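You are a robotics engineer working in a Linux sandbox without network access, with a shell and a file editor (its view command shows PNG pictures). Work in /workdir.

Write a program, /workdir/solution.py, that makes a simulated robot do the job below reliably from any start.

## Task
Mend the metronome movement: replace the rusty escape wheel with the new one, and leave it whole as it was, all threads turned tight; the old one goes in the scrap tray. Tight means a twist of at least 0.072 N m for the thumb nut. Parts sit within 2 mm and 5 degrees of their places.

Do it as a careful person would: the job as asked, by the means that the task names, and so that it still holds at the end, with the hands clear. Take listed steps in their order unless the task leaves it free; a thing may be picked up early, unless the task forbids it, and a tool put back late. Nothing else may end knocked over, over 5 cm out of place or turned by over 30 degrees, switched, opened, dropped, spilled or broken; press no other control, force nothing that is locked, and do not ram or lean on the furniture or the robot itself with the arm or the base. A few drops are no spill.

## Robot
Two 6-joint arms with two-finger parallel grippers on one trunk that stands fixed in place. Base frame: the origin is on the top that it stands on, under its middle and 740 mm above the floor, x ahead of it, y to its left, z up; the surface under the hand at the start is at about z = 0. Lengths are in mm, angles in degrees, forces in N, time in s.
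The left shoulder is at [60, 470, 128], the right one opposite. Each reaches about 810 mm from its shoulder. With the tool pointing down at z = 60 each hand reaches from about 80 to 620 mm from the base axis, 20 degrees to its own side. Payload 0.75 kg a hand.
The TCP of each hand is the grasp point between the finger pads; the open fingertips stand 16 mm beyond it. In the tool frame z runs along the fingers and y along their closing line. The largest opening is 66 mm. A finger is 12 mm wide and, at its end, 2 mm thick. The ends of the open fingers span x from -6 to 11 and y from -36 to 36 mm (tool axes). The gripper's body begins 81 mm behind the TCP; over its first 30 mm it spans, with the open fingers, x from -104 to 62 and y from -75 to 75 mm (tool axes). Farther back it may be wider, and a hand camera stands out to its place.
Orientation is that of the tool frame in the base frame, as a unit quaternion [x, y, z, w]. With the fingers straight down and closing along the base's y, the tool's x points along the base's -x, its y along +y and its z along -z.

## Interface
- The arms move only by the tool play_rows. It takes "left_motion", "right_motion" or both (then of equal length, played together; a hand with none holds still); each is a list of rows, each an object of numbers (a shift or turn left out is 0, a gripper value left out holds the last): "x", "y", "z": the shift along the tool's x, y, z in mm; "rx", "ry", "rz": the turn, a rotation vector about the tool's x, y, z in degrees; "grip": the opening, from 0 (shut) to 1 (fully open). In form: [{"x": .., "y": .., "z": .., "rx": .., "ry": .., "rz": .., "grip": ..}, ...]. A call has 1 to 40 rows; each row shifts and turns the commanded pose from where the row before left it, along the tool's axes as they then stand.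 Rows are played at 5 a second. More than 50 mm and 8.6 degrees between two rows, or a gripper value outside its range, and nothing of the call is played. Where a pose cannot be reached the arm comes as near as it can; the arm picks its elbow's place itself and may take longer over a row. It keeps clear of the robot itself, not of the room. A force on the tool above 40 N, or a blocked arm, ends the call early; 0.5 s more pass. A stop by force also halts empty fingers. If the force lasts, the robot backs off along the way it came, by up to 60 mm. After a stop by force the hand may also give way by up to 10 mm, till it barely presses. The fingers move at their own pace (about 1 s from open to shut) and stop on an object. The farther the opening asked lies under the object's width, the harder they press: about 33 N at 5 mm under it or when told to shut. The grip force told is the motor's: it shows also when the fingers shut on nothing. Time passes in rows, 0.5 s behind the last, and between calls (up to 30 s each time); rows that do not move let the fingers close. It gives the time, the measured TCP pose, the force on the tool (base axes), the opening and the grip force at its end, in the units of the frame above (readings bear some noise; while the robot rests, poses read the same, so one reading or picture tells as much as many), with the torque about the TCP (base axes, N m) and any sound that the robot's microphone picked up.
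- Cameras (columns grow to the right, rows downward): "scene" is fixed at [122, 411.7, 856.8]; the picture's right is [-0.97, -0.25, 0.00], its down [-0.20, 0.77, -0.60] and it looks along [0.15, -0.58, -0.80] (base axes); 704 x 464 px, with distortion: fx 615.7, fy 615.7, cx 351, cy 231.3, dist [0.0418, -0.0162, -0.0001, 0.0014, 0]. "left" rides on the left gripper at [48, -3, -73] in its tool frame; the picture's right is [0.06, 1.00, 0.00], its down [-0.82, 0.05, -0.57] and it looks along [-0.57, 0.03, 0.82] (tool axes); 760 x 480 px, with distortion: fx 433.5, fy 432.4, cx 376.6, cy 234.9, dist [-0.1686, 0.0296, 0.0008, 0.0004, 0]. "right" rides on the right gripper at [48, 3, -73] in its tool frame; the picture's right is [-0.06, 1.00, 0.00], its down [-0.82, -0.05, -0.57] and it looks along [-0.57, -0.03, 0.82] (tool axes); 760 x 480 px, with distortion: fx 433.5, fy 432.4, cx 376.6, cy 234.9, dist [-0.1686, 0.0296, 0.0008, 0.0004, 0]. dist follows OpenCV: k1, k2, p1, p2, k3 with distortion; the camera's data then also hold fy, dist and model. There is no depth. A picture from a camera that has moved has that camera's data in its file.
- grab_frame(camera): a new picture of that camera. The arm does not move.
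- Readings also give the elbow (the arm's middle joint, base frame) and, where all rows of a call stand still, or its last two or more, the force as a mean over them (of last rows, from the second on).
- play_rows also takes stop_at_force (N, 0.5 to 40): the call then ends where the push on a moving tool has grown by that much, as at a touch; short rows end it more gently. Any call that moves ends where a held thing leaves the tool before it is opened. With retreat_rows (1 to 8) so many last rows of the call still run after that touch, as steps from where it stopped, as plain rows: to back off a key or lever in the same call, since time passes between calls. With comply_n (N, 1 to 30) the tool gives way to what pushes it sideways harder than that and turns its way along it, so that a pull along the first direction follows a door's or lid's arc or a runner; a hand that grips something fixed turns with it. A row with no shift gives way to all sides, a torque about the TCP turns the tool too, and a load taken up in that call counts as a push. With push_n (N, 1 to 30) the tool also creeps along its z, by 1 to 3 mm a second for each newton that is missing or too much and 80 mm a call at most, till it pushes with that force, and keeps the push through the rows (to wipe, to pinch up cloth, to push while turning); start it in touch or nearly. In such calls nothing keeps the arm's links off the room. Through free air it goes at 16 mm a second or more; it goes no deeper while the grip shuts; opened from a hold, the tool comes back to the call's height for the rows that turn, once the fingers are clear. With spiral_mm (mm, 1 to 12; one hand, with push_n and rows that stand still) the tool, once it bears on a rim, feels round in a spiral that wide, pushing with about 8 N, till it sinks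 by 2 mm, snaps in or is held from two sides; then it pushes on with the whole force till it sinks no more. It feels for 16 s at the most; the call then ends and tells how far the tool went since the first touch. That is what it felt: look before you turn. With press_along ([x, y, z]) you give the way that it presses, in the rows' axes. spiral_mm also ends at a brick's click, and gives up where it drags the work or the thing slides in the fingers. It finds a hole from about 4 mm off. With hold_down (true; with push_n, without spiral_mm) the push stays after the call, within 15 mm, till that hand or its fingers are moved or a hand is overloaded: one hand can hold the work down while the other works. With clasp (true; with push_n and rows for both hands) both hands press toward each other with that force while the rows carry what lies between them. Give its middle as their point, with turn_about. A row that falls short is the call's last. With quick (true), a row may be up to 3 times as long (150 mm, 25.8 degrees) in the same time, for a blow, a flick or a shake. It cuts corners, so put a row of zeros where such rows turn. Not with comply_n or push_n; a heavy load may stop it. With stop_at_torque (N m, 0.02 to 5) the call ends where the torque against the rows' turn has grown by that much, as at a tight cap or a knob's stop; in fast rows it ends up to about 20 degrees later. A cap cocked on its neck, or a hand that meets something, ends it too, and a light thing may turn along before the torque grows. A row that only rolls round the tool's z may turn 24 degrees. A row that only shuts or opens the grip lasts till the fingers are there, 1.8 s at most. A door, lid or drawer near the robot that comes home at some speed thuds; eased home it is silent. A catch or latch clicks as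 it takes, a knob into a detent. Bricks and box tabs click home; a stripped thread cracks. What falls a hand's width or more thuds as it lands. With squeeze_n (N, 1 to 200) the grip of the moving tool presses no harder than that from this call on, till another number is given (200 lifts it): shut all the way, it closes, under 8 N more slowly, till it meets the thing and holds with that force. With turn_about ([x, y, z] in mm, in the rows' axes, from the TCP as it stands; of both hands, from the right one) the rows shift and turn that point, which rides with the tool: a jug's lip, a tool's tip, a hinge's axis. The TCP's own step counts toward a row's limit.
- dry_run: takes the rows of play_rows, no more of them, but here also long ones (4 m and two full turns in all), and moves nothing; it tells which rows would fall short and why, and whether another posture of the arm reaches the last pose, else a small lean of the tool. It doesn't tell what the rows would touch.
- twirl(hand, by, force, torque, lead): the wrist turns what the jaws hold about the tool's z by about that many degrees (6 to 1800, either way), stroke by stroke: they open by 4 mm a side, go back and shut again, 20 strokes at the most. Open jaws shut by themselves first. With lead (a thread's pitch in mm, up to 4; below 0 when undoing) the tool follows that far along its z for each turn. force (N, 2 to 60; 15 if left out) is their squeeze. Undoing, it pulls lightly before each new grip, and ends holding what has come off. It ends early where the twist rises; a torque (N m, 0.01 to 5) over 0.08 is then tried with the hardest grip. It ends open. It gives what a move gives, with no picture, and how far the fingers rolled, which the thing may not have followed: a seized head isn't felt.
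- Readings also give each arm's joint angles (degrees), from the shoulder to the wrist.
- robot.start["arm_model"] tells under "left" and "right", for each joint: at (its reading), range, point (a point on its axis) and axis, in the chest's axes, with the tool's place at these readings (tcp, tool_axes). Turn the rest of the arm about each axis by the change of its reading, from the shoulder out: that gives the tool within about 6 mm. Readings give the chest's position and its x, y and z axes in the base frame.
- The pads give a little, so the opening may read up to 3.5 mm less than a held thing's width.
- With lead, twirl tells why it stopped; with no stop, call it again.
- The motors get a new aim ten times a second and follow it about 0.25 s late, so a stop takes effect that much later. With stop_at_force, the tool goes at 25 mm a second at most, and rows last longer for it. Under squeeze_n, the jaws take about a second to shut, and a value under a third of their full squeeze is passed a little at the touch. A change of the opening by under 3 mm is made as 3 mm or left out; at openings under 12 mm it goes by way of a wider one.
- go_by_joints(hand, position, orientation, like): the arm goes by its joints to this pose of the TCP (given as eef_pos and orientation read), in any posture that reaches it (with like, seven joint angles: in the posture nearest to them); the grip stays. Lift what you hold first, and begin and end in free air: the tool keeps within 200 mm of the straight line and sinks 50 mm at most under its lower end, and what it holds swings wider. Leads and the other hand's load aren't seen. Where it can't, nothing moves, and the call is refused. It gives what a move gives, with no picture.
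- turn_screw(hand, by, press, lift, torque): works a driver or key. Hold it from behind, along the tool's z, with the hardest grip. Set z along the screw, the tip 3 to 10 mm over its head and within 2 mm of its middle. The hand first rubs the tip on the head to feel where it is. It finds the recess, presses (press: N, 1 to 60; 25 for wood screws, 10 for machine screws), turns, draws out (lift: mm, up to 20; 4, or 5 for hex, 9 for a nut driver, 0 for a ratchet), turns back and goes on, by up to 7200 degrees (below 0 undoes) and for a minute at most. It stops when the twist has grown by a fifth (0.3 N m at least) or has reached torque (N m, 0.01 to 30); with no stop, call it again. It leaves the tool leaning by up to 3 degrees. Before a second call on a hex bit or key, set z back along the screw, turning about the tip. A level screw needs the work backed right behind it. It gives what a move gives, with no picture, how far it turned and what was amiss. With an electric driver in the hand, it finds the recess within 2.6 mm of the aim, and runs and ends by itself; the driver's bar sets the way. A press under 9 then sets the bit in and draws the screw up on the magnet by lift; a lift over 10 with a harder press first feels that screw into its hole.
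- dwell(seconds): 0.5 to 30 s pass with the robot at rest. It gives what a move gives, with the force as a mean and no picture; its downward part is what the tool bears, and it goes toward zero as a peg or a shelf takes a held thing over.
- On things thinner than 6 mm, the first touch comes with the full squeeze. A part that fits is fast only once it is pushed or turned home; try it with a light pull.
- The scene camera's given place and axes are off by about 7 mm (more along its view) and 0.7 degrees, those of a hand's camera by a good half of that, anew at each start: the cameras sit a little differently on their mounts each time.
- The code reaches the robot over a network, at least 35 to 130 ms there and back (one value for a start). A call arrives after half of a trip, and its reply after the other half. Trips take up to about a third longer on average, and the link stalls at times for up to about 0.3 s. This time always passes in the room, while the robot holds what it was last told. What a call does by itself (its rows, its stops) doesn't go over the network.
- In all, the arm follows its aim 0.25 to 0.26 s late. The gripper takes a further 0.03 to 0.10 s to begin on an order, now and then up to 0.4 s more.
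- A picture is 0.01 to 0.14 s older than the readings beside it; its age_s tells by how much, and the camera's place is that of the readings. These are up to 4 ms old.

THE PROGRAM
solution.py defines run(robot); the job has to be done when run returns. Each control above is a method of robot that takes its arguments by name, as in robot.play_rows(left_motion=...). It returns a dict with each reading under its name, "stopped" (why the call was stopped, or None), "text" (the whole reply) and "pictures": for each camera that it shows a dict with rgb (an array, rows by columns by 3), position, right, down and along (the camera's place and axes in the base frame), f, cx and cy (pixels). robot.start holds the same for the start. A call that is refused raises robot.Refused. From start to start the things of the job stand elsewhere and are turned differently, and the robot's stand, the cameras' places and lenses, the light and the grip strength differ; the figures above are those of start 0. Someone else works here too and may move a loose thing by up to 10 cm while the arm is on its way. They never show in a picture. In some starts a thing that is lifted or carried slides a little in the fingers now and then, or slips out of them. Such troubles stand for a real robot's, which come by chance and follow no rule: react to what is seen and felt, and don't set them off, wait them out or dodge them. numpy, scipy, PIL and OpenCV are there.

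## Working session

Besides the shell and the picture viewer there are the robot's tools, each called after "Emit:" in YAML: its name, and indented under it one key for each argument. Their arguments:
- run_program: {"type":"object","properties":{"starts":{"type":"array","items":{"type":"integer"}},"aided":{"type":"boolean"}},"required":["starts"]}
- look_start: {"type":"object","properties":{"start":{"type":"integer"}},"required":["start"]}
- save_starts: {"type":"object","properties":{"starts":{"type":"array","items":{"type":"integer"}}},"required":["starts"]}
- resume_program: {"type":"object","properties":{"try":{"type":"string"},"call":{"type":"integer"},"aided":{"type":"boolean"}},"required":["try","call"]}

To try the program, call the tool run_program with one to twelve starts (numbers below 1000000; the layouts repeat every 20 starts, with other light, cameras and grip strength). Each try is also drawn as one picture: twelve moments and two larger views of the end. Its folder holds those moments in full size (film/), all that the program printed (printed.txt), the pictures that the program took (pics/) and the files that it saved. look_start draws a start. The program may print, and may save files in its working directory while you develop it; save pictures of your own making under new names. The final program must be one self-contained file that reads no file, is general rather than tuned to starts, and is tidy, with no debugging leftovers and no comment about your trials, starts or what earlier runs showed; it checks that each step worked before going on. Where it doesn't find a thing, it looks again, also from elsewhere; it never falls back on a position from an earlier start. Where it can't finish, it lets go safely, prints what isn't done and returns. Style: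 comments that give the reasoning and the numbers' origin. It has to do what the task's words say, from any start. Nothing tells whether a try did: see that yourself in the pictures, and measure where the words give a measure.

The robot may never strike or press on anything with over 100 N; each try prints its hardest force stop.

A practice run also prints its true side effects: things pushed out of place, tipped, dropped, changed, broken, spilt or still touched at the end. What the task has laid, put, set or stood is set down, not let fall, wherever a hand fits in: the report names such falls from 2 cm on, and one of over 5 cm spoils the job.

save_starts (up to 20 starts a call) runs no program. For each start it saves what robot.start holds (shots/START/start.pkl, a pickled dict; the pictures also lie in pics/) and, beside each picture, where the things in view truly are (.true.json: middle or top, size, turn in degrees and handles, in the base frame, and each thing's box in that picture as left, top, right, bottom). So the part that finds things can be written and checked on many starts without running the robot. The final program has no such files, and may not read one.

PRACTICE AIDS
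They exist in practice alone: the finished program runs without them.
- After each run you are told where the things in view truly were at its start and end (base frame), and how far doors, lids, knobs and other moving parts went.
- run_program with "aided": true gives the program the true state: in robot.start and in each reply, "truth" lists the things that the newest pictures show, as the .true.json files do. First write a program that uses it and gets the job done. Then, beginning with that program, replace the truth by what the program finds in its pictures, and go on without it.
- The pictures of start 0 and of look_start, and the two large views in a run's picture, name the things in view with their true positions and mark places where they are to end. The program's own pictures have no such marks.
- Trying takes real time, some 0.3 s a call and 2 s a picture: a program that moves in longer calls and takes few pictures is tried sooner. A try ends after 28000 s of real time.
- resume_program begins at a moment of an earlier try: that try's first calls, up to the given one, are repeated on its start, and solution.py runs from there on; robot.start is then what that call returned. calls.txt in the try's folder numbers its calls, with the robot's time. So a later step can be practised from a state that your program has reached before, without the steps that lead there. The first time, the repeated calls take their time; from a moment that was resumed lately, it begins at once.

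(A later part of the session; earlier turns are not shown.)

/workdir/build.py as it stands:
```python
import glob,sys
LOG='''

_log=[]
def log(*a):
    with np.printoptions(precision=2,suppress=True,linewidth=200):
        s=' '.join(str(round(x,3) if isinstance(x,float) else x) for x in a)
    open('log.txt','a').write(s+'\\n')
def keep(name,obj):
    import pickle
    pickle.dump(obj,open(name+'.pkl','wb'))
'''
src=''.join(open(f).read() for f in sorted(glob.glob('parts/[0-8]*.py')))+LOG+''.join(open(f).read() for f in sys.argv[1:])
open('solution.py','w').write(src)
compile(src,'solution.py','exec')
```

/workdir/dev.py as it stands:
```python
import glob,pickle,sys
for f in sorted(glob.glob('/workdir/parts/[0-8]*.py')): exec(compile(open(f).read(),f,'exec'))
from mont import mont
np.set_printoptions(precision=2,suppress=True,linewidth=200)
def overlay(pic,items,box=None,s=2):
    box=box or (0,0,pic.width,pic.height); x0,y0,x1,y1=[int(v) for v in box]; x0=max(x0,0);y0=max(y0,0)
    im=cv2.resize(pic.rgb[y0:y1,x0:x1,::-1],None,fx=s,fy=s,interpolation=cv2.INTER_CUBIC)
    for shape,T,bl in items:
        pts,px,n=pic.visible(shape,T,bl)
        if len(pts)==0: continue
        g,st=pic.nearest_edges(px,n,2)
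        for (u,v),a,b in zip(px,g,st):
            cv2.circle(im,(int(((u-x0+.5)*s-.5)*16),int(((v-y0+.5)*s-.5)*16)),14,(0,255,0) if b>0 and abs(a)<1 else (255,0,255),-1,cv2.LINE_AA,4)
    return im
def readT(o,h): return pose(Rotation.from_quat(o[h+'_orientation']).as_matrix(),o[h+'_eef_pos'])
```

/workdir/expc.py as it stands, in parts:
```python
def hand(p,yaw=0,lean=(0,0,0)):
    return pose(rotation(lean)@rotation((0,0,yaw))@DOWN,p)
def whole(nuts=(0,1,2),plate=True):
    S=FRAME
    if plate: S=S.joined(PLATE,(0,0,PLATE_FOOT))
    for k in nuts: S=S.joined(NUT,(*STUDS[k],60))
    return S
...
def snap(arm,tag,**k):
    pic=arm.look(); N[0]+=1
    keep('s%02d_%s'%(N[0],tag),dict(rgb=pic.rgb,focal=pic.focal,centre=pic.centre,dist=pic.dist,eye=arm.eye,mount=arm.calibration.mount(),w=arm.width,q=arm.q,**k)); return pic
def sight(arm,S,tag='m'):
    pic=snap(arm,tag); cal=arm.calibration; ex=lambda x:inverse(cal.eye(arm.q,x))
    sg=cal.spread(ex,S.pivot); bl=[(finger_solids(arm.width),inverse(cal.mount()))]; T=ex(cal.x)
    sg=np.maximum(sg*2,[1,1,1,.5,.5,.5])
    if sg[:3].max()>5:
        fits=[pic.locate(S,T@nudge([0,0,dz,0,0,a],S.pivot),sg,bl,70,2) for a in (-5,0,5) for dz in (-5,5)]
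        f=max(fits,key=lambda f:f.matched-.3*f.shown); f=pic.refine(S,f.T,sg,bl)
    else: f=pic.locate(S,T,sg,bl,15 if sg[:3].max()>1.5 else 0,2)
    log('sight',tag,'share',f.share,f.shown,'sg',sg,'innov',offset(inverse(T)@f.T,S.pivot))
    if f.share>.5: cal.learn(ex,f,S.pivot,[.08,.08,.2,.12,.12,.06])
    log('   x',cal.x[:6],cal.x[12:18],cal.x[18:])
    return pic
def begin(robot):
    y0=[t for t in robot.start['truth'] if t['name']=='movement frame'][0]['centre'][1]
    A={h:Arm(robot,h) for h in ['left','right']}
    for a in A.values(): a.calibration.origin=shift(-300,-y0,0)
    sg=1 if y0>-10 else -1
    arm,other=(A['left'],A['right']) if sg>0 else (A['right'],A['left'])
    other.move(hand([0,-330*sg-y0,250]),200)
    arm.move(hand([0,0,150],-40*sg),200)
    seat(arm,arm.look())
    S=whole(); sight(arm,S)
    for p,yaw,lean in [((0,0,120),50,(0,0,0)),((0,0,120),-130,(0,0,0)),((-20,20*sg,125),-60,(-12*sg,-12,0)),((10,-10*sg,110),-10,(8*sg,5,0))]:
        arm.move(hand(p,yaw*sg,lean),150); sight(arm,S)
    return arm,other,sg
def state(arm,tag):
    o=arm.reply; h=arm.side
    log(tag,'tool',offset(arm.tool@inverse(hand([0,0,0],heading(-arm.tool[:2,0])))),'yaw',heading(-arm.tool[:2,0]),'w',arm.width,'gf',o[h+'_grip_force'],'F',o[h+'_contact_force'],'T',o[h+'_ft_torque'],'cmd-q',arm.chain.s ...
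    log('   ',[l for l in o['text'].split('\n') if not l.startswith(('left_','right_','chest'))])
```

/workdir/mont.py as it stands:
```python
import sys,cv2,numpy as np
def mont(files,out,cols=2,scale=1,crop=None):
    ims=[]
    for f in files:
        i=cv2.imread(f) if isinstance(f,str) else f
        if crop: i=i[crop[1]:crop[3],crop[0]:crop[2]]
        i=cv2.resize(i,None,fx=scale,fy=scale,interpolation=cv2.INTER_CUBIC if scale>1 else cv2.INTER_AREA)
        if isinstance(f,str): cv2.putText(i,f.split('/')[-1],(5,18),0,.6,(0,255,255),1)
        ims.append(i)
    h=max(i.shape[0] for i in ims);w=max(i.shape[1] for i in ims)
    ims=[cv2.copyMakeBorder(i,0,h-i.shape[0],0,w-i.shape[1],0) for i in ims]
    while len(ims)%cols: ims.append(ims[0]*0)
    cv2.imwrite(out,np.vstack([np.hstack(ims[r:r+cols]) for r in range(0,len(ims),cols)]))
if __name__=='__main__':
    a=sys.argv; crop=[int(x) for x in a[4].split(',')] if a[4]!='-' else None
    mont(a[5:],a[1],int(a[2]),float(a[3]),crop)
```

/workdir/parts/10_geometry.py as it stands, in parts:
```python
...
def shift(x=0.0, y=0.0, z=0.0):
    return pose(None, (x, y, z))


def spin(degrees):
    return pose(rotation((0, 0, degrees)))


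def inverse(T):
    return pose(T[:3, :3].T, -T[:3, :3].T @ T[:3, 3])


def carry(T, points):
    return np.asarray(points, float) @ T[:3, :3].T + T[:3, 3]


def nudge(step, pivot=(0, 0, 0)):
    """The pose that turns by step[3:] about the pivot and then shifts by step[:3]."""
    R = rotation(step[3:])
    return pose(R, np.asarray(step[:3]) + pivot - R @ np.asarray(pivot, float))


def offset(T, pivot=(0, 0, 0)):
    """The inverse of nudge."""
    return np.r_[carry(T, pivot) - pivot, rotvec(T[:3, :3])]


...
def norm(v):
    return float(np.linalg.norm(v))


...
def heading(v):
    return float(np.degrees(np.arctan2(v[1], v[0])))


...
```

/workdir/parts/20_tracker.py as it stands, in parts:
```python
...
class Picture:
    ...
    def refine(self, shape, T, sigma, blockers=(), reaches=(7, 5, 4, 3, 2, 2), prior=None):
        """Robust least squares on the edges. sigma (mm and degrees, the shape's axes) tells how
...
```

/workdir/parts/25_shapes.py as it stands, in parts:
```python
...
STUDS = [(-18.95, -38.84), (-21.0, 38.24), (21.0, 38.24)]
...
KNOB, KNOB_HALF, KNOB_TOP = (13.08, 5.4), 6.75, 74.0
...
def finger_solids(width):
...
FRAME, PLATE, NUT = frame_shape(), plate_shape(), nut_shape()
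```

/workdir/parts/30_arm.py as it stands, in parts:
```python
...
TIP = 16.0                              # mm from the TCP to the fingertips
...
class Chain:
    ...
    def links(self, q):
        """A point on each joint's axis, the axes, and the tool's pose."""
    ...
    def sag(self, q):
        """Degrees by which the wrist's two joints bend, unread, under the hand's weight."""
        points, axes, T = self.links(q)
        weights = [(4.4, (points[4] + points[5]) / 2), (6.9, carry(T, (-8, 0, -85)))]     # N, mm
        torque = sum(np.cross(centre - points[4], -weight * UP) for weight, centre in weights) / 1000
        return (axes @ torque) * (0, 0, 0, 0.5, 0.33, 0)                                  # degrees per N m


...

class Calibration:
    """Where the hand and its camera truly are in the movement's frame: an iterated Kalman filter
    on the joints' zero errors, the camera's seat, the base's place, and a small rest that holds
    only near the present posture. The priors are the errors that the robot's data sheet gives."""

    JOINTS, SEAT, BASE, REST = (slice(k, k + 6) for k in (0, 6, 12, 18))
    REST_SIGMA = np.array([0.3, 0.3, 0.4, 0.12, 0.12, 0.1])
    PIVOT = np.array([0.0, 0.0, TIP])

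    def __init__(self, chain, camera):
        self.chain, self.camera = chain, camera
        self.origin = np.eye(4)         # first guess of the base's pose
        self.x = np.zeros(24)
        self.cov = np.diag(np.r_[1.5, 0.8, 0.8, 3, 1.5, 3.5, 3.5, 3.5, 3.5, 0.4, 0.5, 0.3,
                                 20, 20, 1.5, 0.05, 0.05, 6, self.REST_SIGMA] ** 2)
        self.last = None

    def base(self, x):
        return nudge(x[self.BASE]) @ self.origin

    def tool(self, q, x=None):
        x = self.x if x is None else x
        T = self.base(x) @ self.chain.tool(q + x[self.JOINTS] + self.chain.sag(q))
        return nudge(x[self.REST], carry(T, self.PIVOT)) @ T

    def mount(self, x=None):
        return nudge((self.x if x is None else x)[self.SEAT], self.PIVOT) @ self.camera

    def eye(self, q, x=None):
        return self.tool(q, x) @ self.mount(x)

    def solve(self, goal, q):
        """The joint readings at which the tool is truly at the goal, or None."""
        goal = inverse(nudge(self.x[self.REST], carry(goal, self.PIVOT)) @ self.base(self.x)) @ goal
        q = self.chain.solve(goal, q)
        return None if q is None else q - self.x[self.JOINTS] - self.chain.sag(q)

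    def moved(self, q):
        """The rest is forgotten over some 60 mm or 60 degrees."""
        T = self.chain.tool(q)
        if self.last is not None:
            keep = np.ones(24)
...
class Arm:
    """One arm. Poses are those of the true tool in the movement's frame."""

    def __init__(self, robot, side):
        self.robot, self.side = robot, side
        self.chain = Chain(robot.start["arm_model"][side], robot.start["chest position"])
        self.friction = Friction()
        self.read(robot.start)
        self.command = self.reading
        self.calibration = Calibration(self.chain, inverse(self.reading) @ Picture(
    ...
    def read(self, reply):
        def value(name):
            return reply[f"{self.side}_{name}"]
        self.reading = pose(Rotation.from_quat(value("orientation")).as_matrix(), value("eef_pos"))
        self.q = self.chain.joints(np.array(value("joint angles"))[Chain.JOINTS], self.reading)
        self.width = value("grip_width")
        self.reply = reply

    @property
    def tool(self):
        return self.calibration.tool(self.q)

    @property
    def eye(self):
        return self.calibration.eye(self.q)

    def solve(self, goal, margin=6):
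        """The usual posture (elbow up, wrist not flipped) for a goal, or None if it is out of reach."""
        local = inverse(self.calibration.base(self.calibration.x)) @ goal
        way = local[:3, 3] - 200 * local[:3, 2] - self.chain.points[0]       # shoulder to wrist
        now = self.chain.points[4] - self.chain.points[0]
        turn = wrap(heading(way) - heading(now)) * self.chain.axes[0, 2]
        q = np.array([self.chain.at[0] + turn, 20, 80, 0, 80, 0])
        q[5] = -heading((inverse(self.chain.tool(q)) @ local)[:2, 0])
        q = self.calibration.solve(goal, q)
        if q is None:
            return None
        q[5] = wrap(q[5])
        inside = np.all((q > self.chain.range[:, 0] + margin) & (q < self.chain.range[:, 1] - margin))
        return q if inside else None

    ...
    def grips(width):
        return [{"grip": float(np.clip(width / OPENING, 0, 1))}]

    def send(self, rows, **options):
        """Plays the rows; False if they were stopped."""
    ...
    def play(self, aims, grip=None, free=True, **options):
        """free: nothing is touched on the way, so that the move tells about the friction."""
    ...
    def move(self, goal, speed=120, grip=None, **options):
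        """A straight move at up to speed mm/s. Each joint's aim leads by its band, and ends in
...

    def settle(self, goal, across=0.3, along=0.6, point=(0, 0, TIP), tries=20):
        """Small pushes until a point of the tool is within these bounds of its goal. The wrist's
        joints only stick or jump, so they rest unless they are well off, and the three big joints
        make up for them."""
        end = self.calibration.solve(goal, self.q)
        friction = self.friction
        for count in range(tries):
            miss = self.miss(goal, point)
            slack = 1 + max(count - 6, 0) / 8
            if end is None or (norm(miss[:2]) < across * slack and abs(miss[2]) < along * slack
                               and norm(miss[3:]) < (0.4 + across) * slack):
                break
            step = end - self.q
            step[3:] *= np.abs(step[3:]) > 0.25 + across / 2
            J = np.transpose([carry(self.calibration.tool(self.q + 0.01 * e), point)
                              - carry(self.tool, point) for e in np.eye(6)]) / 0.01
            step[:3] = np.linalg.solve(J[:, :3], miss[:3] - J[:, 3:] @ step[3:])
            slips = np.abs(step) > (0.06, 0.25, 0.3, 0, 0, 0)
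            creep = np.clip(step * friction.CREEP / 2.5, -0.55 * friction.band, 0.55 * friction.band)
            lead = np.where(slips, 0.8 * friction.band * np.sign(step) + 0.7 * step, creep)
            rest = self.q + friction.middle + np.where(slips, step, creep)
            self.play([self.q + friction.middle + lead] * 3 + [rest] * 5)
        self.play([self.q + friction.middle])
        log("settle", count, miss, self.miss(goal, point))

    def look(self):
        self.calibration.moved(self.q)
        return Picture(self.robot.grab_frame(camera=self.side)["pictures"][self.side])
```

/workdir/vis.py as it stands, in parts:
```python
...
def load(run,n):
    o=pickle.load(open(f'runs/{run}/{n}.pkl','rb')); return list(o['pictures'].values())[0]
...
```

```bash
cd /workdir && ls runs/015_start3/*.pkl && cat >> dev.py <<'EOF'
def loadsnap(f):
    d=pickle.load(open(f,'rb'))
    p=Picture(dict(rgb=d['rgb'],f=d['focal'][0],fy=d['focal'][1],cx=d['centre'][0],cy=d['centre'][1],dist=d['dist'],right=[1,0,0],down=[0,1,0],along=[0,0,1],position=[0,0,0]))
    p.d=d; p.eye=d['eye']; p.mount=d['mount']; p.w=d['w']; p.bl=[(finger_solids(d['w']),inverse(d['mount']))]; return p
def snaps(run,pat='*'): return [loadsnap(f) for f in sorted(glob.glob(f'/workdir/runs/{run}/s[0-9]*_{pat}.pkl'))]
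def crop(p,box,s): return overlay(p,[],box,s)
EOF
python - <<'EOF'
from dev import *
P=snaps('015_start3')[-4:]
mont([crop(p,(200,40,560,280),2.2) for p in P],'pics/a.png',2)
EOF
```

```text
runs/015_start3/s01_m.pkl
runs/015_start3/s02_m.pkl
runs/015_start3/s03_m.pkl
runs/015_start3/s04_m.pkl
runs/015_start3/s05_m.pkl
runs/015_start3/s06_m.pkl
runs/015_start3/s07_m.pkl
runs/015_start3/s08_tw.pkl
runs/015_start3/s09_tw.pkl
```

View /workdir/pics/a.png

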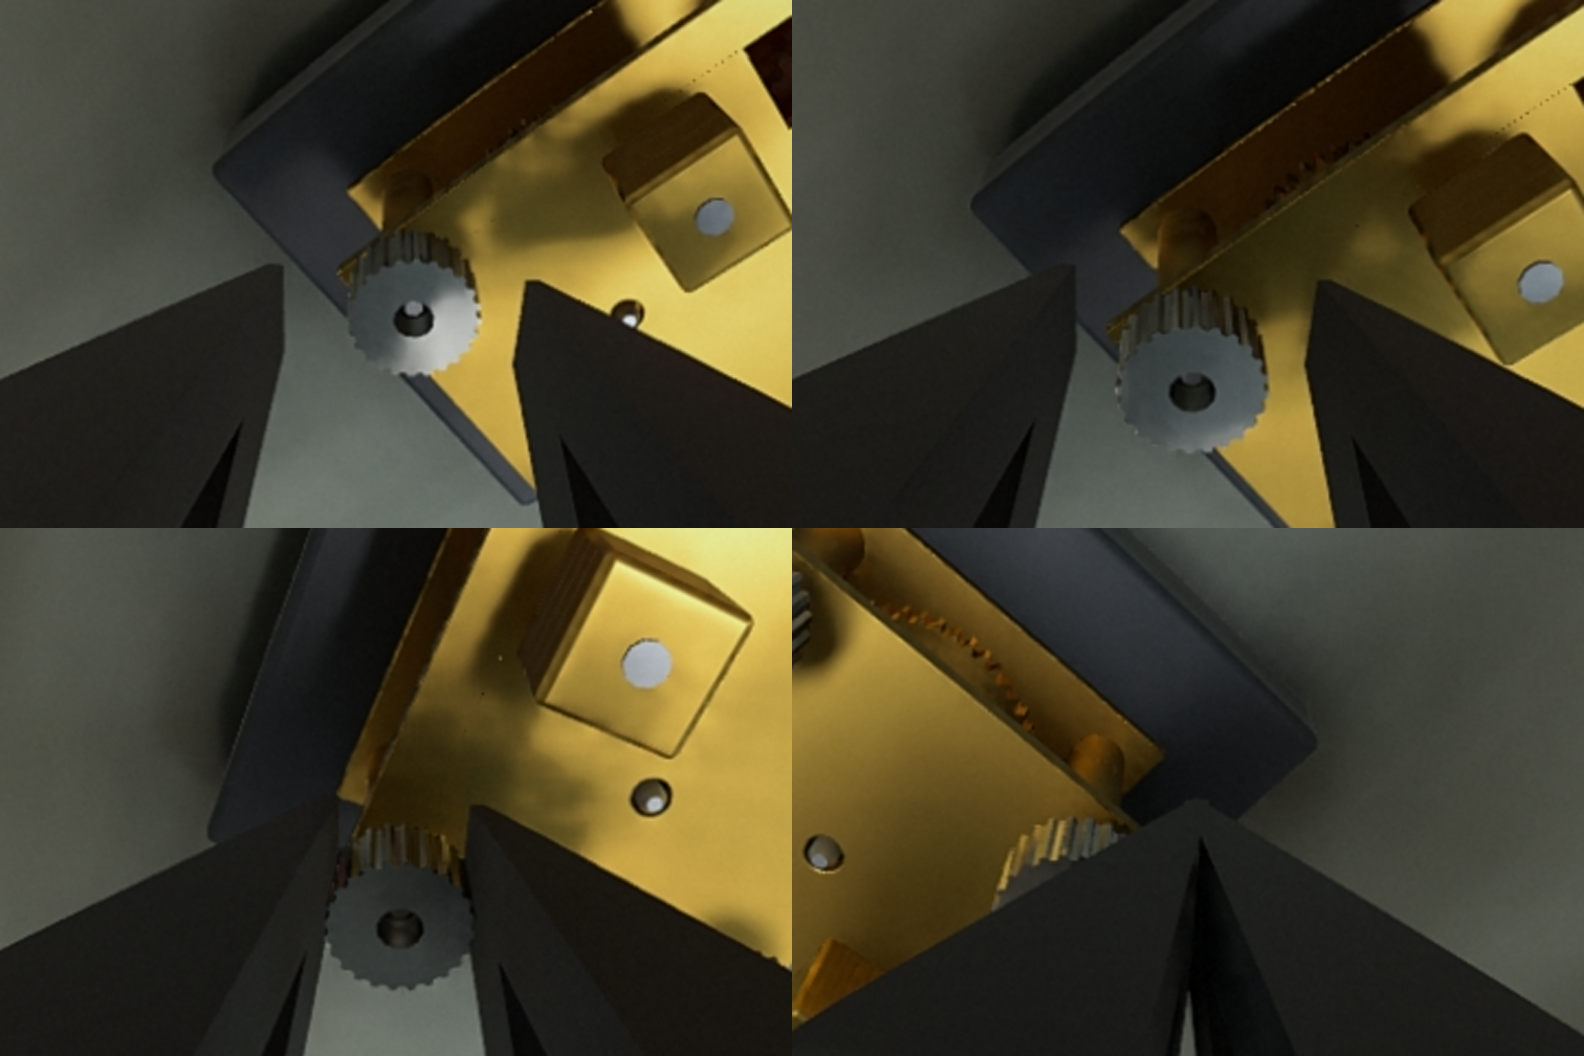

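```bash
cd /workdir && python - <<'EOF'
s=open('parts/30_arm.py').read()
a=s.index('class Calibration:'); b=s.index('    def mount(self')
s=s[:a]+'''class Calibration:
    """Where the hand, its camera and the movement truly are: an iterated Kalman filter on the
    joints' zero errors, the camera's seat, the base's height and tilt, the movement's place (it
    stands loose on the board) and a small rest that holds only near the present posture. The
    priors are the errors that the robot's description gives."""

    JOINTS, SEAT, BASE, PLACE, REST = slice(0, 6), slice(6, 12), slice(12, 15), slice(15, 18), slice(18, 24)
    REST_SIGMA = np.array([0.3, 0.3, 0.4, 0.12, 0.12, 0.1])
    PIVOT = np.array([0.0, 0.0, TIP])

    def __init__(self, chain, camera):
        self.chain, self.camera = chain, camera
        self.x = np.zeros(24)
        self.cov = np.diag(np.r_[0.01, 0.8, 0.8, 3, 1.5, 3.5, 3.5, 3.5, 3.5, 0.4, 0.5, 0.3,
                                 1.5, 0.05, 0.05, 20, 20, 6, self.REST_SIGMA] ** 2)
        self.last = None

    def base(self, x=None):
        return nudge(np.r_[0, 0, (self.x if x is None else x)[self.BASE], 0])

    def place(self, x=None):
        east, north, yaw = (self.x if x is None else x)[self.PLACE]
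        return shift(east, north) @ spin(yaw)

    def jolt(self, mm, degrees):
        """The movement may have slid by about this much."""
        self.cov[self.PLACE, self.PLACE] += np.diag([mm, mm, degrees]) ** 2

    def tool(self, q, x=None):
        x = self.x if x is None else x
        T = self.base(x) @ self.chain.tool(q + x[self.JOINTS] + self.chain.sag(q))
        return nudge(x[self.REST], carry(T, self.PIVOT)) @ T

'''+s[b:]
s=s.replace('self.base(self.x)) @ goal','self.base()) @ goal').replace('self.calibration.base(self.calibration.x)','self.calibration.base()')
s=s.replace('''"""One arm. Poses are those of the true tool in the movement's frame."""''','''"""One arm. Poses are those of the true tool, in the base frame as this arm reckons it."""''')
s=s.replace('''    def solve(self, goal, margin=6):''','''    @property
    def place(self):
        return self.calibration.place()

    def solve(self, goal, margin=6):''')
a=s.index('    def settle(self'); b=s.index('    def look(self')
s=s[:a]+'''    def levers(self, q, point):
        """mm that a point of the tool moves for each joint's degree."""
        points, axes, T = self.chain.links(q)
        return np.radians(np.cross(axes, carry(T, point) - points)).T

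    def settle(self, goal, across=0.4, along=0.8, point=(0, 0, TIP), tries=24):
        """Small pushes until a point of the tool is within these bounds of its goal. The wrist's
        joints only stick or jump, so they are pushed only when well off, and the three big
        joints make up for them. Each call ends at rest, so any may be the last."""
        end = self.calibration.solve(goal, self.q)
        friction = self.friction
        for count in range(tries):
            miss = self.miss(goal, point)
            slack = 1 + max(count - 6, 0) / 10
            if end is None or (norm(miss[:2]) < across * slack and abs(miss[2]) < along * slack
                               and norm(miss[3:]) < (0.45 + across / 2) * slack):
                break
            step = end - self.q
            step[3:] *= np.abs(step[3:]) > 0.25 + across / 4
            J = self.levers(self.q, point)
            step[:3] = np.linalg.solve(J[:, :3], miss[:3] - J[:, 3:] @ step[3:])
            # A short push overshoots by about as much as it exceeds the band.
            lead = 0.8 * friction.band * np.clip(step / (0.06, 0.12, 0.15, 0.1, 0.1, 0.1), -1, 1) + 0.6 * step
            self.play([self.q + friction.middle + lead] * 2 + [self.q + friction.middle + step])
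        log("settle", count, miss)

'''+s[b:]
open('parts/30_arm.py','w').write(s)
s=open('expc.py').read()
s=s.replace("ex=lambda x:inverse(cal.eye(arm.q,x))","ex=lambda x:inverse(cal.eye(arm.q,x))@cal.place(x)")
s=s.replace("a.calibration.origin=shift(-300,-y0,0)","a.calibration.x[15:17]=300,y0")
s=s.replace("other.move(hand([0,-330*sg-y0,250]),200)","other.move(hand([300,-330*sg,250]),200)")
s=s.replace("arm.move(hand([0,0,150],-40*sg),200)","arm.move(arm.place@hand([0,0,150],-40*sg),200)").replace("arm.move(hand(p,yaw*sg,lean),150)","arm.move(arm.place@hand(p,yaw*sg,lean),150)")
s=s.replace("eye=arm.eye,","eye=inverse(arm.place)@arm.eye,place=arm.place,")
s=s.replace("offset(arm.tool@inverse(hand([0,0,0],heading(-arm.tool[:2,0]))))","offset(inverse(arm.place)@arm.tool@inverse(hand([0,0,0],heading(-arm.tool[:2,0]))))")
s+='''
PAD=np.array([3.,0,12])
def sweep(arm,centre,q7,press=0,pace=22):
    """aims for a sweep of the last joint to q7 with the pad point on the axis through centre"""
    n=int(np.ceil(abs(q7-arm.q[5])/pace))+1; aims=[]; F=arm.friction
    q=arm.q.copy(); J=arm.levers(q,(0,0,12))[:2,3:5]; prev=q.copy()
    for a in np.linspace(arm.q[5],q7,n+1)[1:]:
        q[5]=a; q[3:5]+=np.linalg.solve(J,(centre-carry(arm.calibration.tool(q),PAD))[:2])
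        aims.append(q+F.middle+np.r_[0,press,0,.5*F.band[3:5]*np.clip((q-prev)[3:5]/.1,-1,1),0]); prev=q.copy()
    return aims+[q+F.middle+np.r_[0,press,0,0,0,0]]
def nutz(arm,pic,k,z):
    T=inverse(arm.eye)@arm.place@shift(*STUDS[k],z); bl=[(finger_solids(arm.width),inverse(arm.calibration.mount()))]
    f=max((pic.refine(NUT,T@shift(0,0,d),[.15,.15,3,.1,.1,.1],bl,(4,3,2,2)) for d in (-2,0,2)),key=lambda f:f.matched)
    o=offset(inverse(T)@f.T); log('nut',f.share,o[:2],z+o[2]); return z+o[2]
'''
open('expc.py','w').write(s)
EOF
cat > exp1.py <<'EOF'
def run(robot):
    arm,other,sg=begin(robot)
    x,y=STUDS[2]; S=whole((0,1))
    q=arm.solve(arm.place@hand([x,y,100],0)); yaw=-163-q[5]
    arm.move(arm.place@hand([x,y,100],yaw),grip=24); sight(arm,whole())
    arm.move(arm.place@hand([x,y,78.5],yaw),40); arm.settle(arm.place@hand([x,y,78.5],yaw),1,1); z=nutz(arm,sight(arm,S),2,60)
    for k in range(12):
        c=carry(arm.place,[x,y,66])
        arm.play(sweep(arm,c,-163),free=False,quick=True)
        arm.send(arm.grips(0),squeeze_n=15); state(arm,'shut')
        arm.play(sweep(arm,c,163),free=False,quick=True); state(arm,'turned')
        arm.send(arm.grips(22)); arm.play(sweep(arm,c,-163),free=False,quick=True); state(arm,'back')
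        arm.calibration.jolt(.5,.5); z0=z; z=nutz(arm,sight(arm,S),2,z)
        if z-z0<.2 and k>2: break
        G=arm.place@hand([x,y,z+18.5],yaw); arm.settle(G,5,1.5,(0,0,-184))
    arm.send(arm.grips(0)); arm.move(shift(0,0,25)@arm.tool,40); snap(arm,'held')
EOF
python build.py expc.py exp1.py
```

```text
(no output)
```

Emit:
run_program:
  starts: [3]
  aided: true

```text
start 3: the program ran to its end; ended at 164 s after 86 calls; force stops 0; side effects: clock nut is still touched; picture: runs/016_start3/film.png
truly, at the start (base frame, mm): spring barrel middle [300.0, 40.0, 45.0], turned -90.0 degrees; centre wheel middle [294.0, 17.0, 45.0], turned -90.0 degrees; new wheel middle [237.0, -83.0, 25.0], turned -103.0 degrees; front plate middle [300.0, 20.0, 66.0], turned -90.0 degrees; thumb nut middle [279.0, 58.0, 66.0], turned -90.0 degrees; thumb nut middle [321.0, 58.0, 66.0], turned -90.0 degrees; thumb nut middle [281.0, -19.0, 66.0], turned -90.0 degrees; rusty escape wheel middle [304.0, 1.0, 45.0], turned -90.0 degrees; scrap tray top [380.0, -115.0, 17.0], turned -90.0 degrees; metronome case middle [388.0, -242.0, 58.0], turned 0.0 degrees; scrap tray middle [380.0, -115.0, 23.0], turned -90.0 degrees; movement frame middle [300.0, 20.0, 41.0], turned -90.0 degrees; metronome workboard middle [335.0, 20.0, 13.0], turned -90.0 degrees; metronome leaflet middle [611.0, -73.0, 133.0], turned -91.0 degrees
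truly, at the end (base frame, mm): spring barrel middle [300.0, 40.0, 45.0], turned -90.0 degrees; centre wheel middle [294.0, 17.0, 45.0], turned -90.0 degrees; new wheel middle [237.0, -83.0, 25.0], turned -103.0 degrees; front plate middle [300.0, 20.0, 66.0], turned -90.0 degrees; thumb nut middle [279.0, 58.0, 66.0], turned -90.0 degrees; thumb nut middle [321.0, 59.0, 93.0], turned -97.0 degrees; thumb nut middle [281.0, -19.0, 66.0], turned -90.0 degrees; rusty escape wheel middle [304.0, 1.0, 45.0], turned -90.0 degrees; scrap tray top [380.0, -115.0, 17.0], turned -90.0 degrees; movement frame middle [300.0, 20.0, 41.0], turned -90.0 degrees; metronome workboard middle [335.0, 20.0, 13.0], turned -90.0 degrees; scrap tray middle [380.0, -115.0, 23.0], turned -90.0 degrees; metronome case middle [388.0, -242.0, 58.0], turned 0.0 degrees; metronome leaflet middle [611.0, -73.0, 133.0], turned -91.0 degrees; teal t-shirt middle [308.0, -631.0, 32.0], its own corners (two of the hem, then the upper outer ends) [[229.0, -635.0, 1.0], [301.0, -627.0, 1.0], [358.0, -729.0, 1.0], [253.0, -554.0, 1.0]], the middle of its top edge [392.0, -653.0, 5.0], 20% lying open
```

```bash
cd /workdir && grep -v "^    \[\|^play\|^   x" runs/016_start3/log.txt | tail -n +8 | cut -c1-200
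```

```text
sight m share 0.769 678 sg [1.09 1.   1.   0.5  0.5  0.5 ] innov [ 0.09  0.06  0.43  0.05 -0.09 -0.05]
settle 8 [-0.68  0.75  0.68  0.06 -0.19 -0.33]
sight m share 0.697 622 sg [1.  1.  1.  0.5 0.5 0.5] innov [-0.11  0.01 -0.01 -0.04  0.22 -0.15]
nut 0.662 [0.02 0.02] 60.297
shut tool [18.42 40.5  77.26  0.8   0.94  1.55] yaw 138.983 w 14.0 gf 14.8 F [1.5, -1.7, 0.1] T [-0.07, 0.1, 0.01] cmd-q [-0.04  0.02 -0.17  0.07  0.05 -0.2 ]
turned tool [20.16 40.68 77.59  0.83  0.39  1.55] yaw 104.335 w 13.3 gf 13.0 F [4.3, -7.1, 1.7] T [0.2, 0.19, 0.0] cmd-q [-0.01  0.05 -0.01 -0.04  0.04  0.31]
back tool [19.18 41.16 77.19  0.84  0.66  1.55] yaw 139.014 w 22.2 gf 0.0 F [-0.2, 1.1, -1.2] T [0.13, -0.01, 0.03] cmd-q [ 0.01  0.03 -0.12  0.23 -0.06 -0.29]
sight m share 0.698 550 sg [1.02 1.02 1.   0.5  0.5  1.01] innov [ 0.37  0.23  0.03 -0.07 -0.06  0.11]
nut 0.713 [-0.01 -0.04] 60.867
settle 2 [ 0.29 -0.29  0.77 -0.49 -0.3  -0.26]
shut tool [18.19 40.38 78.75  0.6   0.63  1.47] yaw 138.851 w 14.0 gf 13.1 F [6.0, -8.5, 2.0] T [0.17, 0.22, 0.05] cmd-q [-0.04  0.04 -0.04 -0.01 -0.13 -0.19]
turned tool [19.8  40.93 79.2   0.68  0.2   1.47] yaw 104.291 w 13.3 gf 15.0 F [2.8, -7.2, 5.1] T [0.18, 0.29, -0.03] cmd-q [ 0.04  0.06 -0.01 -0.2  -0.06  0.3 ]
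back tool [19.58 40.25 78.46  0.25  0.42  1.47] yaw 139.018 w 22.2 gf 0.0 F [3.8, -5.4, 1.2] T [0.06, 0.12, 0.08] cmd-q [ 0.1   0.03 -0.03 -0.02  0.12 -0.22]
sight m share 0.698 578 sg [1.02 1.02 1.   0.5  0.5  1.02] innov [-0.22 -0.13  0.34 -0.16  0.01 -0.13]
nut 0.722 [-0.01 -0.05] 61.563
settle 1 [-0.25 -1.12  0.78 -0.2  -0.46 -0.41]
shut tool [19.41 39.72 79.59  0.08  0.59  1.61] yaw 138.77 w 14.0 gf 14.4 F [-3.6, 5.2, 1.3] T [-0.3, -0.16, 0.02] cmd-q [0.02 0.03 0.01 0.03 0.17 0.12]
turned tool [19.89 40.58 79.9   0.25  0.05  1.61] yaw 104.347 w 13.3 gf 13.4 F [0.3, -1.9, -0.6] T [0.0, -0.08, -0.02] cmd-q [-0.11  0.21 -0.29  0.13  0.41  0.28]
back tool [19.7  42.02 78.71  0.09  0.76  1.61] yaw 139.458 w 22.2 gf 0.0 F [3.5, -5.0, 0.7] T [0.21, 0.2, 0.06] cmd-q [ 0.15  0.01 -0.26  0.15  0.05 -0.29]
sight m share 0.713 570 sg [1.02 1.02 1.   0.5  0.5  1.02] innov [ 0.09  0.03  0.09 -0.01 -0.02 -0.01]
nut 0.61 [0.04 0.02] 62.245
settle 1 [-1.14 -2.26 -1.24  0.25 -0.44 -0.85]
shut tool [19.74 39.55 81.86 -0.38  0.79  1.62] yaw 139.409 w 13.7 gf 14.5 F [2.4, -5.0, 0.0] T [-0.02, 0.0, 0.04] cmd-q [ 0.05  0.01 -0.05 -0.01  0.36 -0.2 ]
turned tool [20.18 40.48 82.08 -0.21  0.3   1.62] yaw 104.682 w 13.3 gf 13.2 F [0.9, -2.8, 0.4] T [-0.13, -0.15, -0.06] cmd-q [-0.1   0.2  -0.29  0.13  0.5   0.29]
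back tool [19.5  40.99 80.79 -0.82  1.41  1.63] yaw 140.232 w 22.2 gf 0.1 F [3.0, -4.0, 0.3] T [0.09, 0.14, 0.03] cmd-q [ 0.13  0.03 -0.31 -0.09  0.35 -0.42]
sight m share 0.718 608 sg [1.02 1.02 1.   0.5  0.5  1.02] innov [ 0.12  0.03  0.   -0.04  0.02  0.04]
nut 0.617 [ 0.01 -0.01] 62.821
settle 1 [-0.5  -2.3   0.4   0.4   0.12 -0.76]
shut tool [19.52 39.53 80.9  -0.37  0.7   1.59] yaw 139.154 w 13.7 gf 15.1 F [5.1, -9.1, 2.8] T [0.16, 0.22, 0.04] cmd-q [ 0.06 -0.03  0.03 -0.09  0.22 -0.01]
turned tool [20.24 40.28 81.14 -0.21  0.32  1.59] yaw 104.61 w 13.3 gf 13.5 F [3.5, -4.8, 3.5] T [0.21, 0.09, -0.02] cmd-q [-0.03  0.11 -0.13 -0.04  0.35  0.4 ]
back tool [19.13 41.17 78.69 -0.86  1.48  1.6 ] yaw 140.278 w 22.2 gf 0.0 F [0.5, -0.8, -1.6] T [-0.23, -0.05, 0.07] cmd-q [ 0.16  0.06 -0.6  -0.2   0.65 -0.41]
sight m share 0.704 594 sg [1.02 1.02 1.   0.5  0.5  1.02] innov [-0.19 -0.15  0.18 -0.07  0.01 -0.05]
nut 0.642 [ 0.01 -0.01] 63.597
settle 2 [-1.53 -2.9  -0.47  1.13  0.34 -0.92]
shut tool [19.59 39.68 81.69 -0.69  0.92  1.64] yaw 139.306 w 13.7 gf 14.7 F [2.6, -3.5, -0.1] T [-0.21, -0.07, 0.05] cmd-q [ 0.08  0.01 -0.2  -0.12  0.51  0.09]
turned tool [20.15 41.07 82.38 -0.58  0.42  1.63] yaw 105.104 w 13.3 gf 13.7 F [3.3, -3.8, -0.8] T [-0.06, -0.19, -0.03] cmd-q [-0.05  0.33 -0.42  0.07  0.52  0.12]
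back tool [18.46 41.22 80.58 -0.89  1.02  1.64] yaw 139.651 w 22.2 gf 0.0 F [4.4, -6.4, 0.0] T [0.05, 0.06, 0.02] cmd-q [ 0.08  0.06 -0.45 -0.16  0.34 -0.12]
sight m share 0.718 588 sg [1.02 1.02 1.   0.5  0.5  1.02] innov [ 0.09  0.04  0.1  -0.05 -0.05  0.13]
nut 0.672 [ 0.02 -0.  ] 64.042
settle 1 [-0.35 -4.03  0.2   1.41 -0.82 -0.89]
shut tool [19.67 39.77 82.8  -0.88  0.66  1.51] yaw 139.416 w 14.0 gf 14.8 F [2.8, -6.5, 0.7] T [0.0, 0.03, 0.04] cmd-q [ 0.06  0.01  0.07 -0.03  0.15 -0.07]
turned tool [20.03 41.1  82.89 -0.72  0.44  1.51] yaw 105.08 w 13.3 gf 13.3 F [-2.3, 4.6, 0.3] T [-0.31, -0.09, -0.02] cmd-q [ 0.02  0.17 -0.27 -0.11  0.33  0.21]
back tool [18.28 41.4  81.17 -0.92  1.01  1.52] yaw 139.656 w 22.2 gf 0.1 F [1.6, -2.1, -0.8] T [-0.07, 0.0, 0.08] cmd-q [ 0.05  0.03 -0.45 -0.1   0.28 -0.12]
sight m share 0.726 582 sg [1.02 1.02 1.   0.5  0.5  1.02] innov [ 0.1  -0.04  0.1   0.01 -0.11 -0.04]
nut 0.701 [0.07 0.13] 64.768
settle 1 [-0.89 -4.01  0.63  1.56 -0.73 -1.  ]
shut tool [18.81 39.86 82.23 -0.85  0.85  1.55] yaw 139.467 w 14.0 gf 14.8 F [5.2, -8.4, 2.0] T [0.18, 0.25, 0.04] cmd-q [-0.01  0.03 -0.13 -0.06  0.28 -0.09]
turned tool [20.34 41.4  82.42 -0.56  0.31  1.55] yaw 105.02 w 13.3 gf 13.1 F [1.8, -3.8, 0.0] T [0.15, -0.06, -0.04] cmd-q [ 0.    0.14 -0.18  0.05  0.2   0.19]
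back tool [18.83 41.14 81.05 -0.76  0.65  1.55] yaw 139.997 w 22.2 gf 0.1 F [3.0, -5.6, 0.2] T [0.15, 0.2, 0.04] cmd-q [ 0.01  0.02 -0.32  0.11  0.26 -0.69]
sight m share 0.726 598 sg [1.02 1.02 1.   0.5  0.5  1.02] innov [-0.01 -0.05  0.08 -0.05  0.02 -0.05]
nut 0.66 [0.01 0.  ] 63.98
```

```bash
cd /workdir && cat >> expc.py <<'EOF'
def yaw_for(arm,p,q7):
    return q7-arm.solve(hand(p,0))[5]
def unscrew(arm,k,S):
    c=carry(arm.place,[*STUDS[k],78.5]); yaw=yaw_for(arm,c,-163)
    arm.move(hand(c+[0,0,22],yaw),grip=24); sight(arm,S); c=carry(arm.place,[*STUDS[k],78.5])
    arm.move(hand(c,yaw),40); arm.settle(hand(c,yaw),1.2,1)
    for i in range(9):
        arm.play(sweep(arm,c,-163),quick=True)
        arm.send(arm.grips(0),squeeze_n=15)
        arm.play(sweep(arm,c,163),free=False,quick=True); state(arm,'turned')
        if i==8: break
        arm.send(arm.grips(22)); arm.play(sweep(arm,c,-163),quick=True); state(arm,'back')
        c[2]=min(c[2]+.63,83); arm.settle(hand(c,yaw),2.5,1,(0,0,0))
    arm.move(shift(0,0,18)@arm.tool,20); state(arm,'lifted')
def run_open(robot):
    arm,other,sg=begin(robot)
    for k,spot in ((2,(75,75)),(1,(-70,70)),(0,(-70,20))):
        unscrew(arm,k,whole(range(k)))
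        p=carry(arm.place,[*spot,105]); yaw=yaw_for(arm,p,0)
        arm.move(hand(p,yaw)); snap(arm,'nut'); p[2]=13+18.5+4; arm.move(hand(p,yaw),80); p[2]-=4.5; arm.move(hand(p,yaw),15); state(arm,'down'); snap(arm,'nutdown')
        arm.send(arm.grips(26)); p[2]=105; arm.move(hand(p,yaw)); snap(arm,'nutparked')
    G=arm.place@hand([*KNOB,79],-90)@shift(-3)
    arm.move(shift(0,0,25)@G,grip=26); sight(arm,whole(())); G=arm.place@hand([*KNOB,79],-90)@shift(-3)
    arm.move(G,40); arm.settle(G); arm.send(arm.grips(0),squeeze_n=30); state(arm,'plate'); snap(arm,'plate')
    for dz in (4,8,14,30): arm.move(shift(0,0,dz)@G,15); state(arm,'plate up'); snap(arm,'plate')
    G=shift(90,10,0)@G; arm.move(shift(0,0,30)@G); arm.move(shift(0,0,-41)@G,80); arm.move(shift(0,0,-45.5)@G,15); snap(arm,'platedown'); arm.send(arm.grips(26)); arm.move(shift(0,0,30)@G,grip=66); snap(arm,'plateparked')
    for p,yaw,lean in [((0,0,100),-90,(0,0,0)),((0,-20,90),0,(0,0,0)),((0,-20,90),90,(0,0,0)),((0,-20,90),-170,(0,0,0)),((-20,-10,92),-60,(-12,-20,0)),((-35,-20,90),0,(0,-30,0)),((0,20,92),-90,(-30,0,0))]:
        arm.move(arm.place@hand(p,yaw,lean),150); sight(arm,FRAME,'in')
    return arm
EOF
cat > exp1.py <<'EOF'
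def run(robot):
    arm=run_open(robot)
EOF
python build.py expc.py exp1.py
```

```text
(no output)
```

Emit:
run_program:
  starts: [3]
  aided: true

```text
start 3: the program ran to its end; ended at 594 s after 299 calls; force stops 0; side effects: none; picture: runs/017_start3/film.png
truly, at the start (base frame, mm): spring barrel middle [300.0, 40.0, 45.0], turned -90.0 degrees; centre wheel middle [294.0, 17.0, 45.0], turned -90.0 degrees; new wheel middle [237.0, -83.0, 25.0], turned -103.0 degrees; front plate middle [300.0, 20.0, 66.0], turned -90.0 degrees; thumb nut middle [279.0, 58.0, 66.0], turned -90.0 degrees; thumb nut middle [321.0, 58.0, 66.0], turned -90.0 degrees; thumb nut middle [281.0, -19.0, 66.0], turned -90.0 degrees; rusty escape wheel middle [304.0, 1.0, 45.0], turned -90.0 degrees; scrap tray top [380.0, -115.0, 17.0], turned -90.0 degrees; metronome case middle [388.0, -242.0, 58.0], turned 0.0 degrees; scrap tray middle [380.0, -115.0, 23.0], turned -90.0 degrees; movement frame middle [300.0, 20.0, 41.0], turned -90.0 degrees; metronome workboard middle [335.0, 20.0, 13.0], turned -90.0 degrees; metronome leaflet middle [611.0, -73.0, 133.0], turned -91.0 degrees
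truly, at the end (base frame, mm): spring barrel middle [300.0, 40.0, 45.0], turned -90.0 degrees; centre wheel middle [294.0, 17.0, 45.0], turned -90.0 degrees; new wheel middle [237.0, -83.0, 25.0], turned -103.0 degrees; front plate middle [390.0, 30.0, 21.0], turned -90.0 degrees; thumb nut middle [230.0, 91.0, 19.0], turned 93.0 degrees; thumb nut middle [372.0, 95.0, 19.0], turned 65.0 degrees; thumb nut middle [230.0, 41.0, 19.0], turned 91.0 degrees; rusty escape wheel middle [304.0, 1.0, 45.0], turned -90.0 degrees; scrap tray top [380.0, -115.0, 17.0], turned -90.0 degrees; movement frame middle [300.0, 20.0, 41.0], turned -90.0 degrees; metronome workboard middle [335.0, 20.0, 13.0], turned -90.0 degrees; scrap tray middle [380.0, -115.0, 23.0], turned -90.0 degrees; metronome case middle [388.0, -242.0, 58.0], turned 0.0 degrees; metronome leaflet middle [611.0, -73.0, 133.0], turned -91.0 degrees; teal t-shirt middle [308.0, -631.0, 32.0], its own corners (two of the hem, then the upper outer ends) [[229.0, -635.0, 1.0], [301.0, -627.0, 1.0], [358.0, -729.0, 1.0], [253.0, -554.0, 1.0]], the middle of its top edge [392.0, -653.0, 5.0], 20% lying open
```

```bash
cd /workdir && grep -v "^    \[\|^play\|^   x" runs/017_start3/log.txt | tail -n +8 | cut -c1-180 | grep -v "^turned\|^back\|^settle [01] "; ls runs/017_start3/*.pkl | xargs -n1 basename | tr '\n' ' '
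```

```text
sight m share 0.749 641 sg [1.09 1.   1.   0.5  0.5  0.5 ] innov [-0.59  0.35  0.36  0.03  0.08 -0.13]
settle 7 [-0.03  0.81 -0.7   0.26 -0.1  -0.2 ]
settle 5 [-0.24 -0.18 -0.64  0.12 -0.77 -0.13]
settle 2 [-0.62 -0.68  0.81 -0.04 -0.18 -0.79]
settle 3 [-0.37 -1.17  0.92  0.04 -0.59 -1.08]
settle 2 [ 0.29  0.18  0.16 -0.24 -0.3  -0.26]
lifted tool [20.45 40.34 97.09  1.36  0.99  1.51] yaw 104.507 w 13.3 gf 13.1 F [4.1, -6.6, 0.4] T [0.2, 0.19, -0.02] cmd-q [ 0.01 -0.34  0.04  0.06  0.06  0.01]
down tool [73.7  74.2  31.88  0.14  0.42  1.5 ] yaw -50.627 w 13.3 gf 13.5 F [-4.2, 5.2, 1.0] T [0.2, 0.19, 0.06] cmd-q [-0.05 -0.08  0.23 -0.13 -0.39 -0.  ]
sight m share 0.838 232 sg [1.  1.  1.  0.5 0.5 0.5] innov [-0.26 -0.62  0.09  0.23 -0.08  0.05]
settle 2 [ 1.19  0.93  0.91  0.13 -0.56 -0.69]
settle 7 [ 0.1  -0.03 -0.54  0.   -0.65 -0.6 ]
settle 5 [ 0.56  0.58  0.65  0.24  0.02 -0.74]
settle 10 [ 0.41  0.57 -1.31  0.08  0.14 -0.19]
settle 3 [-0.16 -0.04 -0.59 -0.49 -0.04 -0.64]
lifted tool [-22.3   41.43  99.4    1.52   0.22   1.19] yaw 99.704 w 13.3 gf 13.9 F [4.8, -9.0, -0.3] T [0.3, 0.11, 0.0] cmd-q [-0.02 -0.13 -0.13  0.01  0.01  0.08]
down tool [-68.91  68.21  32.99  -0.25  -0.23   1.19] yaw -66.443 w 13.3 gf 14.2 F [0.6, -0.5, -0.3] T [0.02, -0.07, -0.02] cmd-q [-0.02  0.02  0.2   0.1  -0.03 -0.14]
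sight m share 0.806 575 sg [1.  1.  1.  0.5 0.5 0.5] innov [ 0.3  -0.13 -0.3  -0.16  0.01  0.22]
settle 4 [ 1.01 -0.42 -0.22  0.02 -0.15  0.04]
settle 2 [ 0.06 -0.39 -0.42  0.16 -0.33 -0.46]
settle 2 [ 0.4  -1.26  0.34  0.09 -0.77 -0.46]
settle 2 [ 0.28 -0.75 -0.76 -0.21 -0.59 -0.73]
lifted tool [-20.35 -34.23  96.42   1.18   0.87   1.01] yaw 97.043 w 13.3 gf 13.4 F [4.6, -10.4, 0.7] T [0.05, 0.14, 0.0] cmd-q [-0.    0.03 -0.58  0.01  0.28  0.01]
down tool [-69.38  18.87  31.57   0.2    0.06   1.  ] yaw -68.937 w 13.3 gf 13.6 F [-0.2, 3.4, -2.4] T [-0.15, -0.02, -0.02] cmd-q [ 0.01 -0.19  0.39 -0.02 -0.33  0.01]
sight m share 0.865 376 sg [1.  1.  1.  0.5 0.5 0.5] innov [-0.34  0.17 -0.04  0.02 -0.04 -0.16]
settle 13 [ 0.2   0.6  -1.    0.05  0.06  0.15]
plate tool [13.07  1.49 79.91 -0.15 -0.08  1.01] yaw -91.168 w 13.3 gf 30.6 F [2.9, -4.7, 2.2] T [0.3, 0.03, 0.04] cmd-q [-0.04  0.09  0.01 -0.03  0.11  0.03]
plate up tool [12.39  2.3  80.37  0.04  0.09  1.01] yaw -91.17 w 13.3 gf 31.4 F [-0.5, 0.1, -4.8] T [-0.25, -0.24, -0.04] cmd-q [-0.04 -0.06 -0.23 -0.02  0.26  0.07]
plate up tool [12.45  2.19 84.37  0.15  0.2   1.01] yaw -91.139 w 13.3 gf 30.9 F [1.9, -3.1, -4.0] T [-0.24, -0.25, -0.04] cmd-q [-0.03 -0.17 -0.05 -0.04  0.09  0.07]
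plate up tool [12.85  2.52 89.82  0.19  0.31  1.01] yaw -90.844 w 13.3 gf 30.5 F [6.8, -13.8, 2.0] T [0.29, 0.02, -0.03] cmd-q [ 0.04 -0.23 -0.05 -0.1   0.06 -0.07]
plate up tool [ 13.2    2.84 106.04   0.38  -0.05   1.01] yaw -91.224 w 13.3 gf 30.5 F [1.6, -4.9, -2.1] T [0.03, -0.06, -0.05] cmd-q [-0.04 -0.19 -0.1   0.2   0.07  0.09]
sight in share 0.899 255 sg [1.  1.  1.  0.5 0.5 0.5] innov [-0.09  0.24 -0.22  0.17  0.02 -0.09]
sight in share 0.743 356 sg [1.  1.  1.  0.5 0.5 0.5] innov [-0.07  0.24 -0.3   0.09  0.07  0.14]
sight in share 0.873 435 sg [1.  1.  1.  0.5 0.5 0.5] innov [-0.15  0.3  -0.23  0.02 -0.06 -0.02]
sight in share 0.769 379 sg [1.  1.  1.  0.5 0.5 0.5] innov [-0.35  0.15 -0.28 -0.03  0.1   0.05]
sight in share 0.733 289 sg [1.  1.  1.  0.5 0.5 0.5] innov [ 0.18  0.38 -0.21  0.34  0.45  0.43]
sight in share 0.614 426 sg [1.  1.  1.  0.5 0.5 0.5] innov [-0.67  0.3  -0.87  0.07  0.33  0.27]
sight in share 0.814 247 sg [1.  1.  1.  0.5 0.5 0.5] innov [ 0.41 -0.18 -0.01  0.05 -0.34 -0.  ]
s01_m.pkl s02_m.pkl s03_m.pkl s04_m.pkl s05_m.pkl s06_m.pkl s07_nut.pkl s08_nutdown.pkl s09_nutparked.pkl s10_m.pkl s11_nut.pkl s12_nutdown.pkl s13_nutparked.pkl s14_m.pkl s15_nut.pkl s16_nutdown.pkl s17_nutparked.pkl s18_m.pkl s19_plate.pkl s20_plate.pkl s21_plate.pkl s22_plate.pkl s23_plate.pkl s24_platedown.pkl s25_plateparked.pkl s26_in.pkl s27_in.pkl s28_in.pkl s29_in.pkl s30_in.pkl s31_in.pkl s32_in.pkl 
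```

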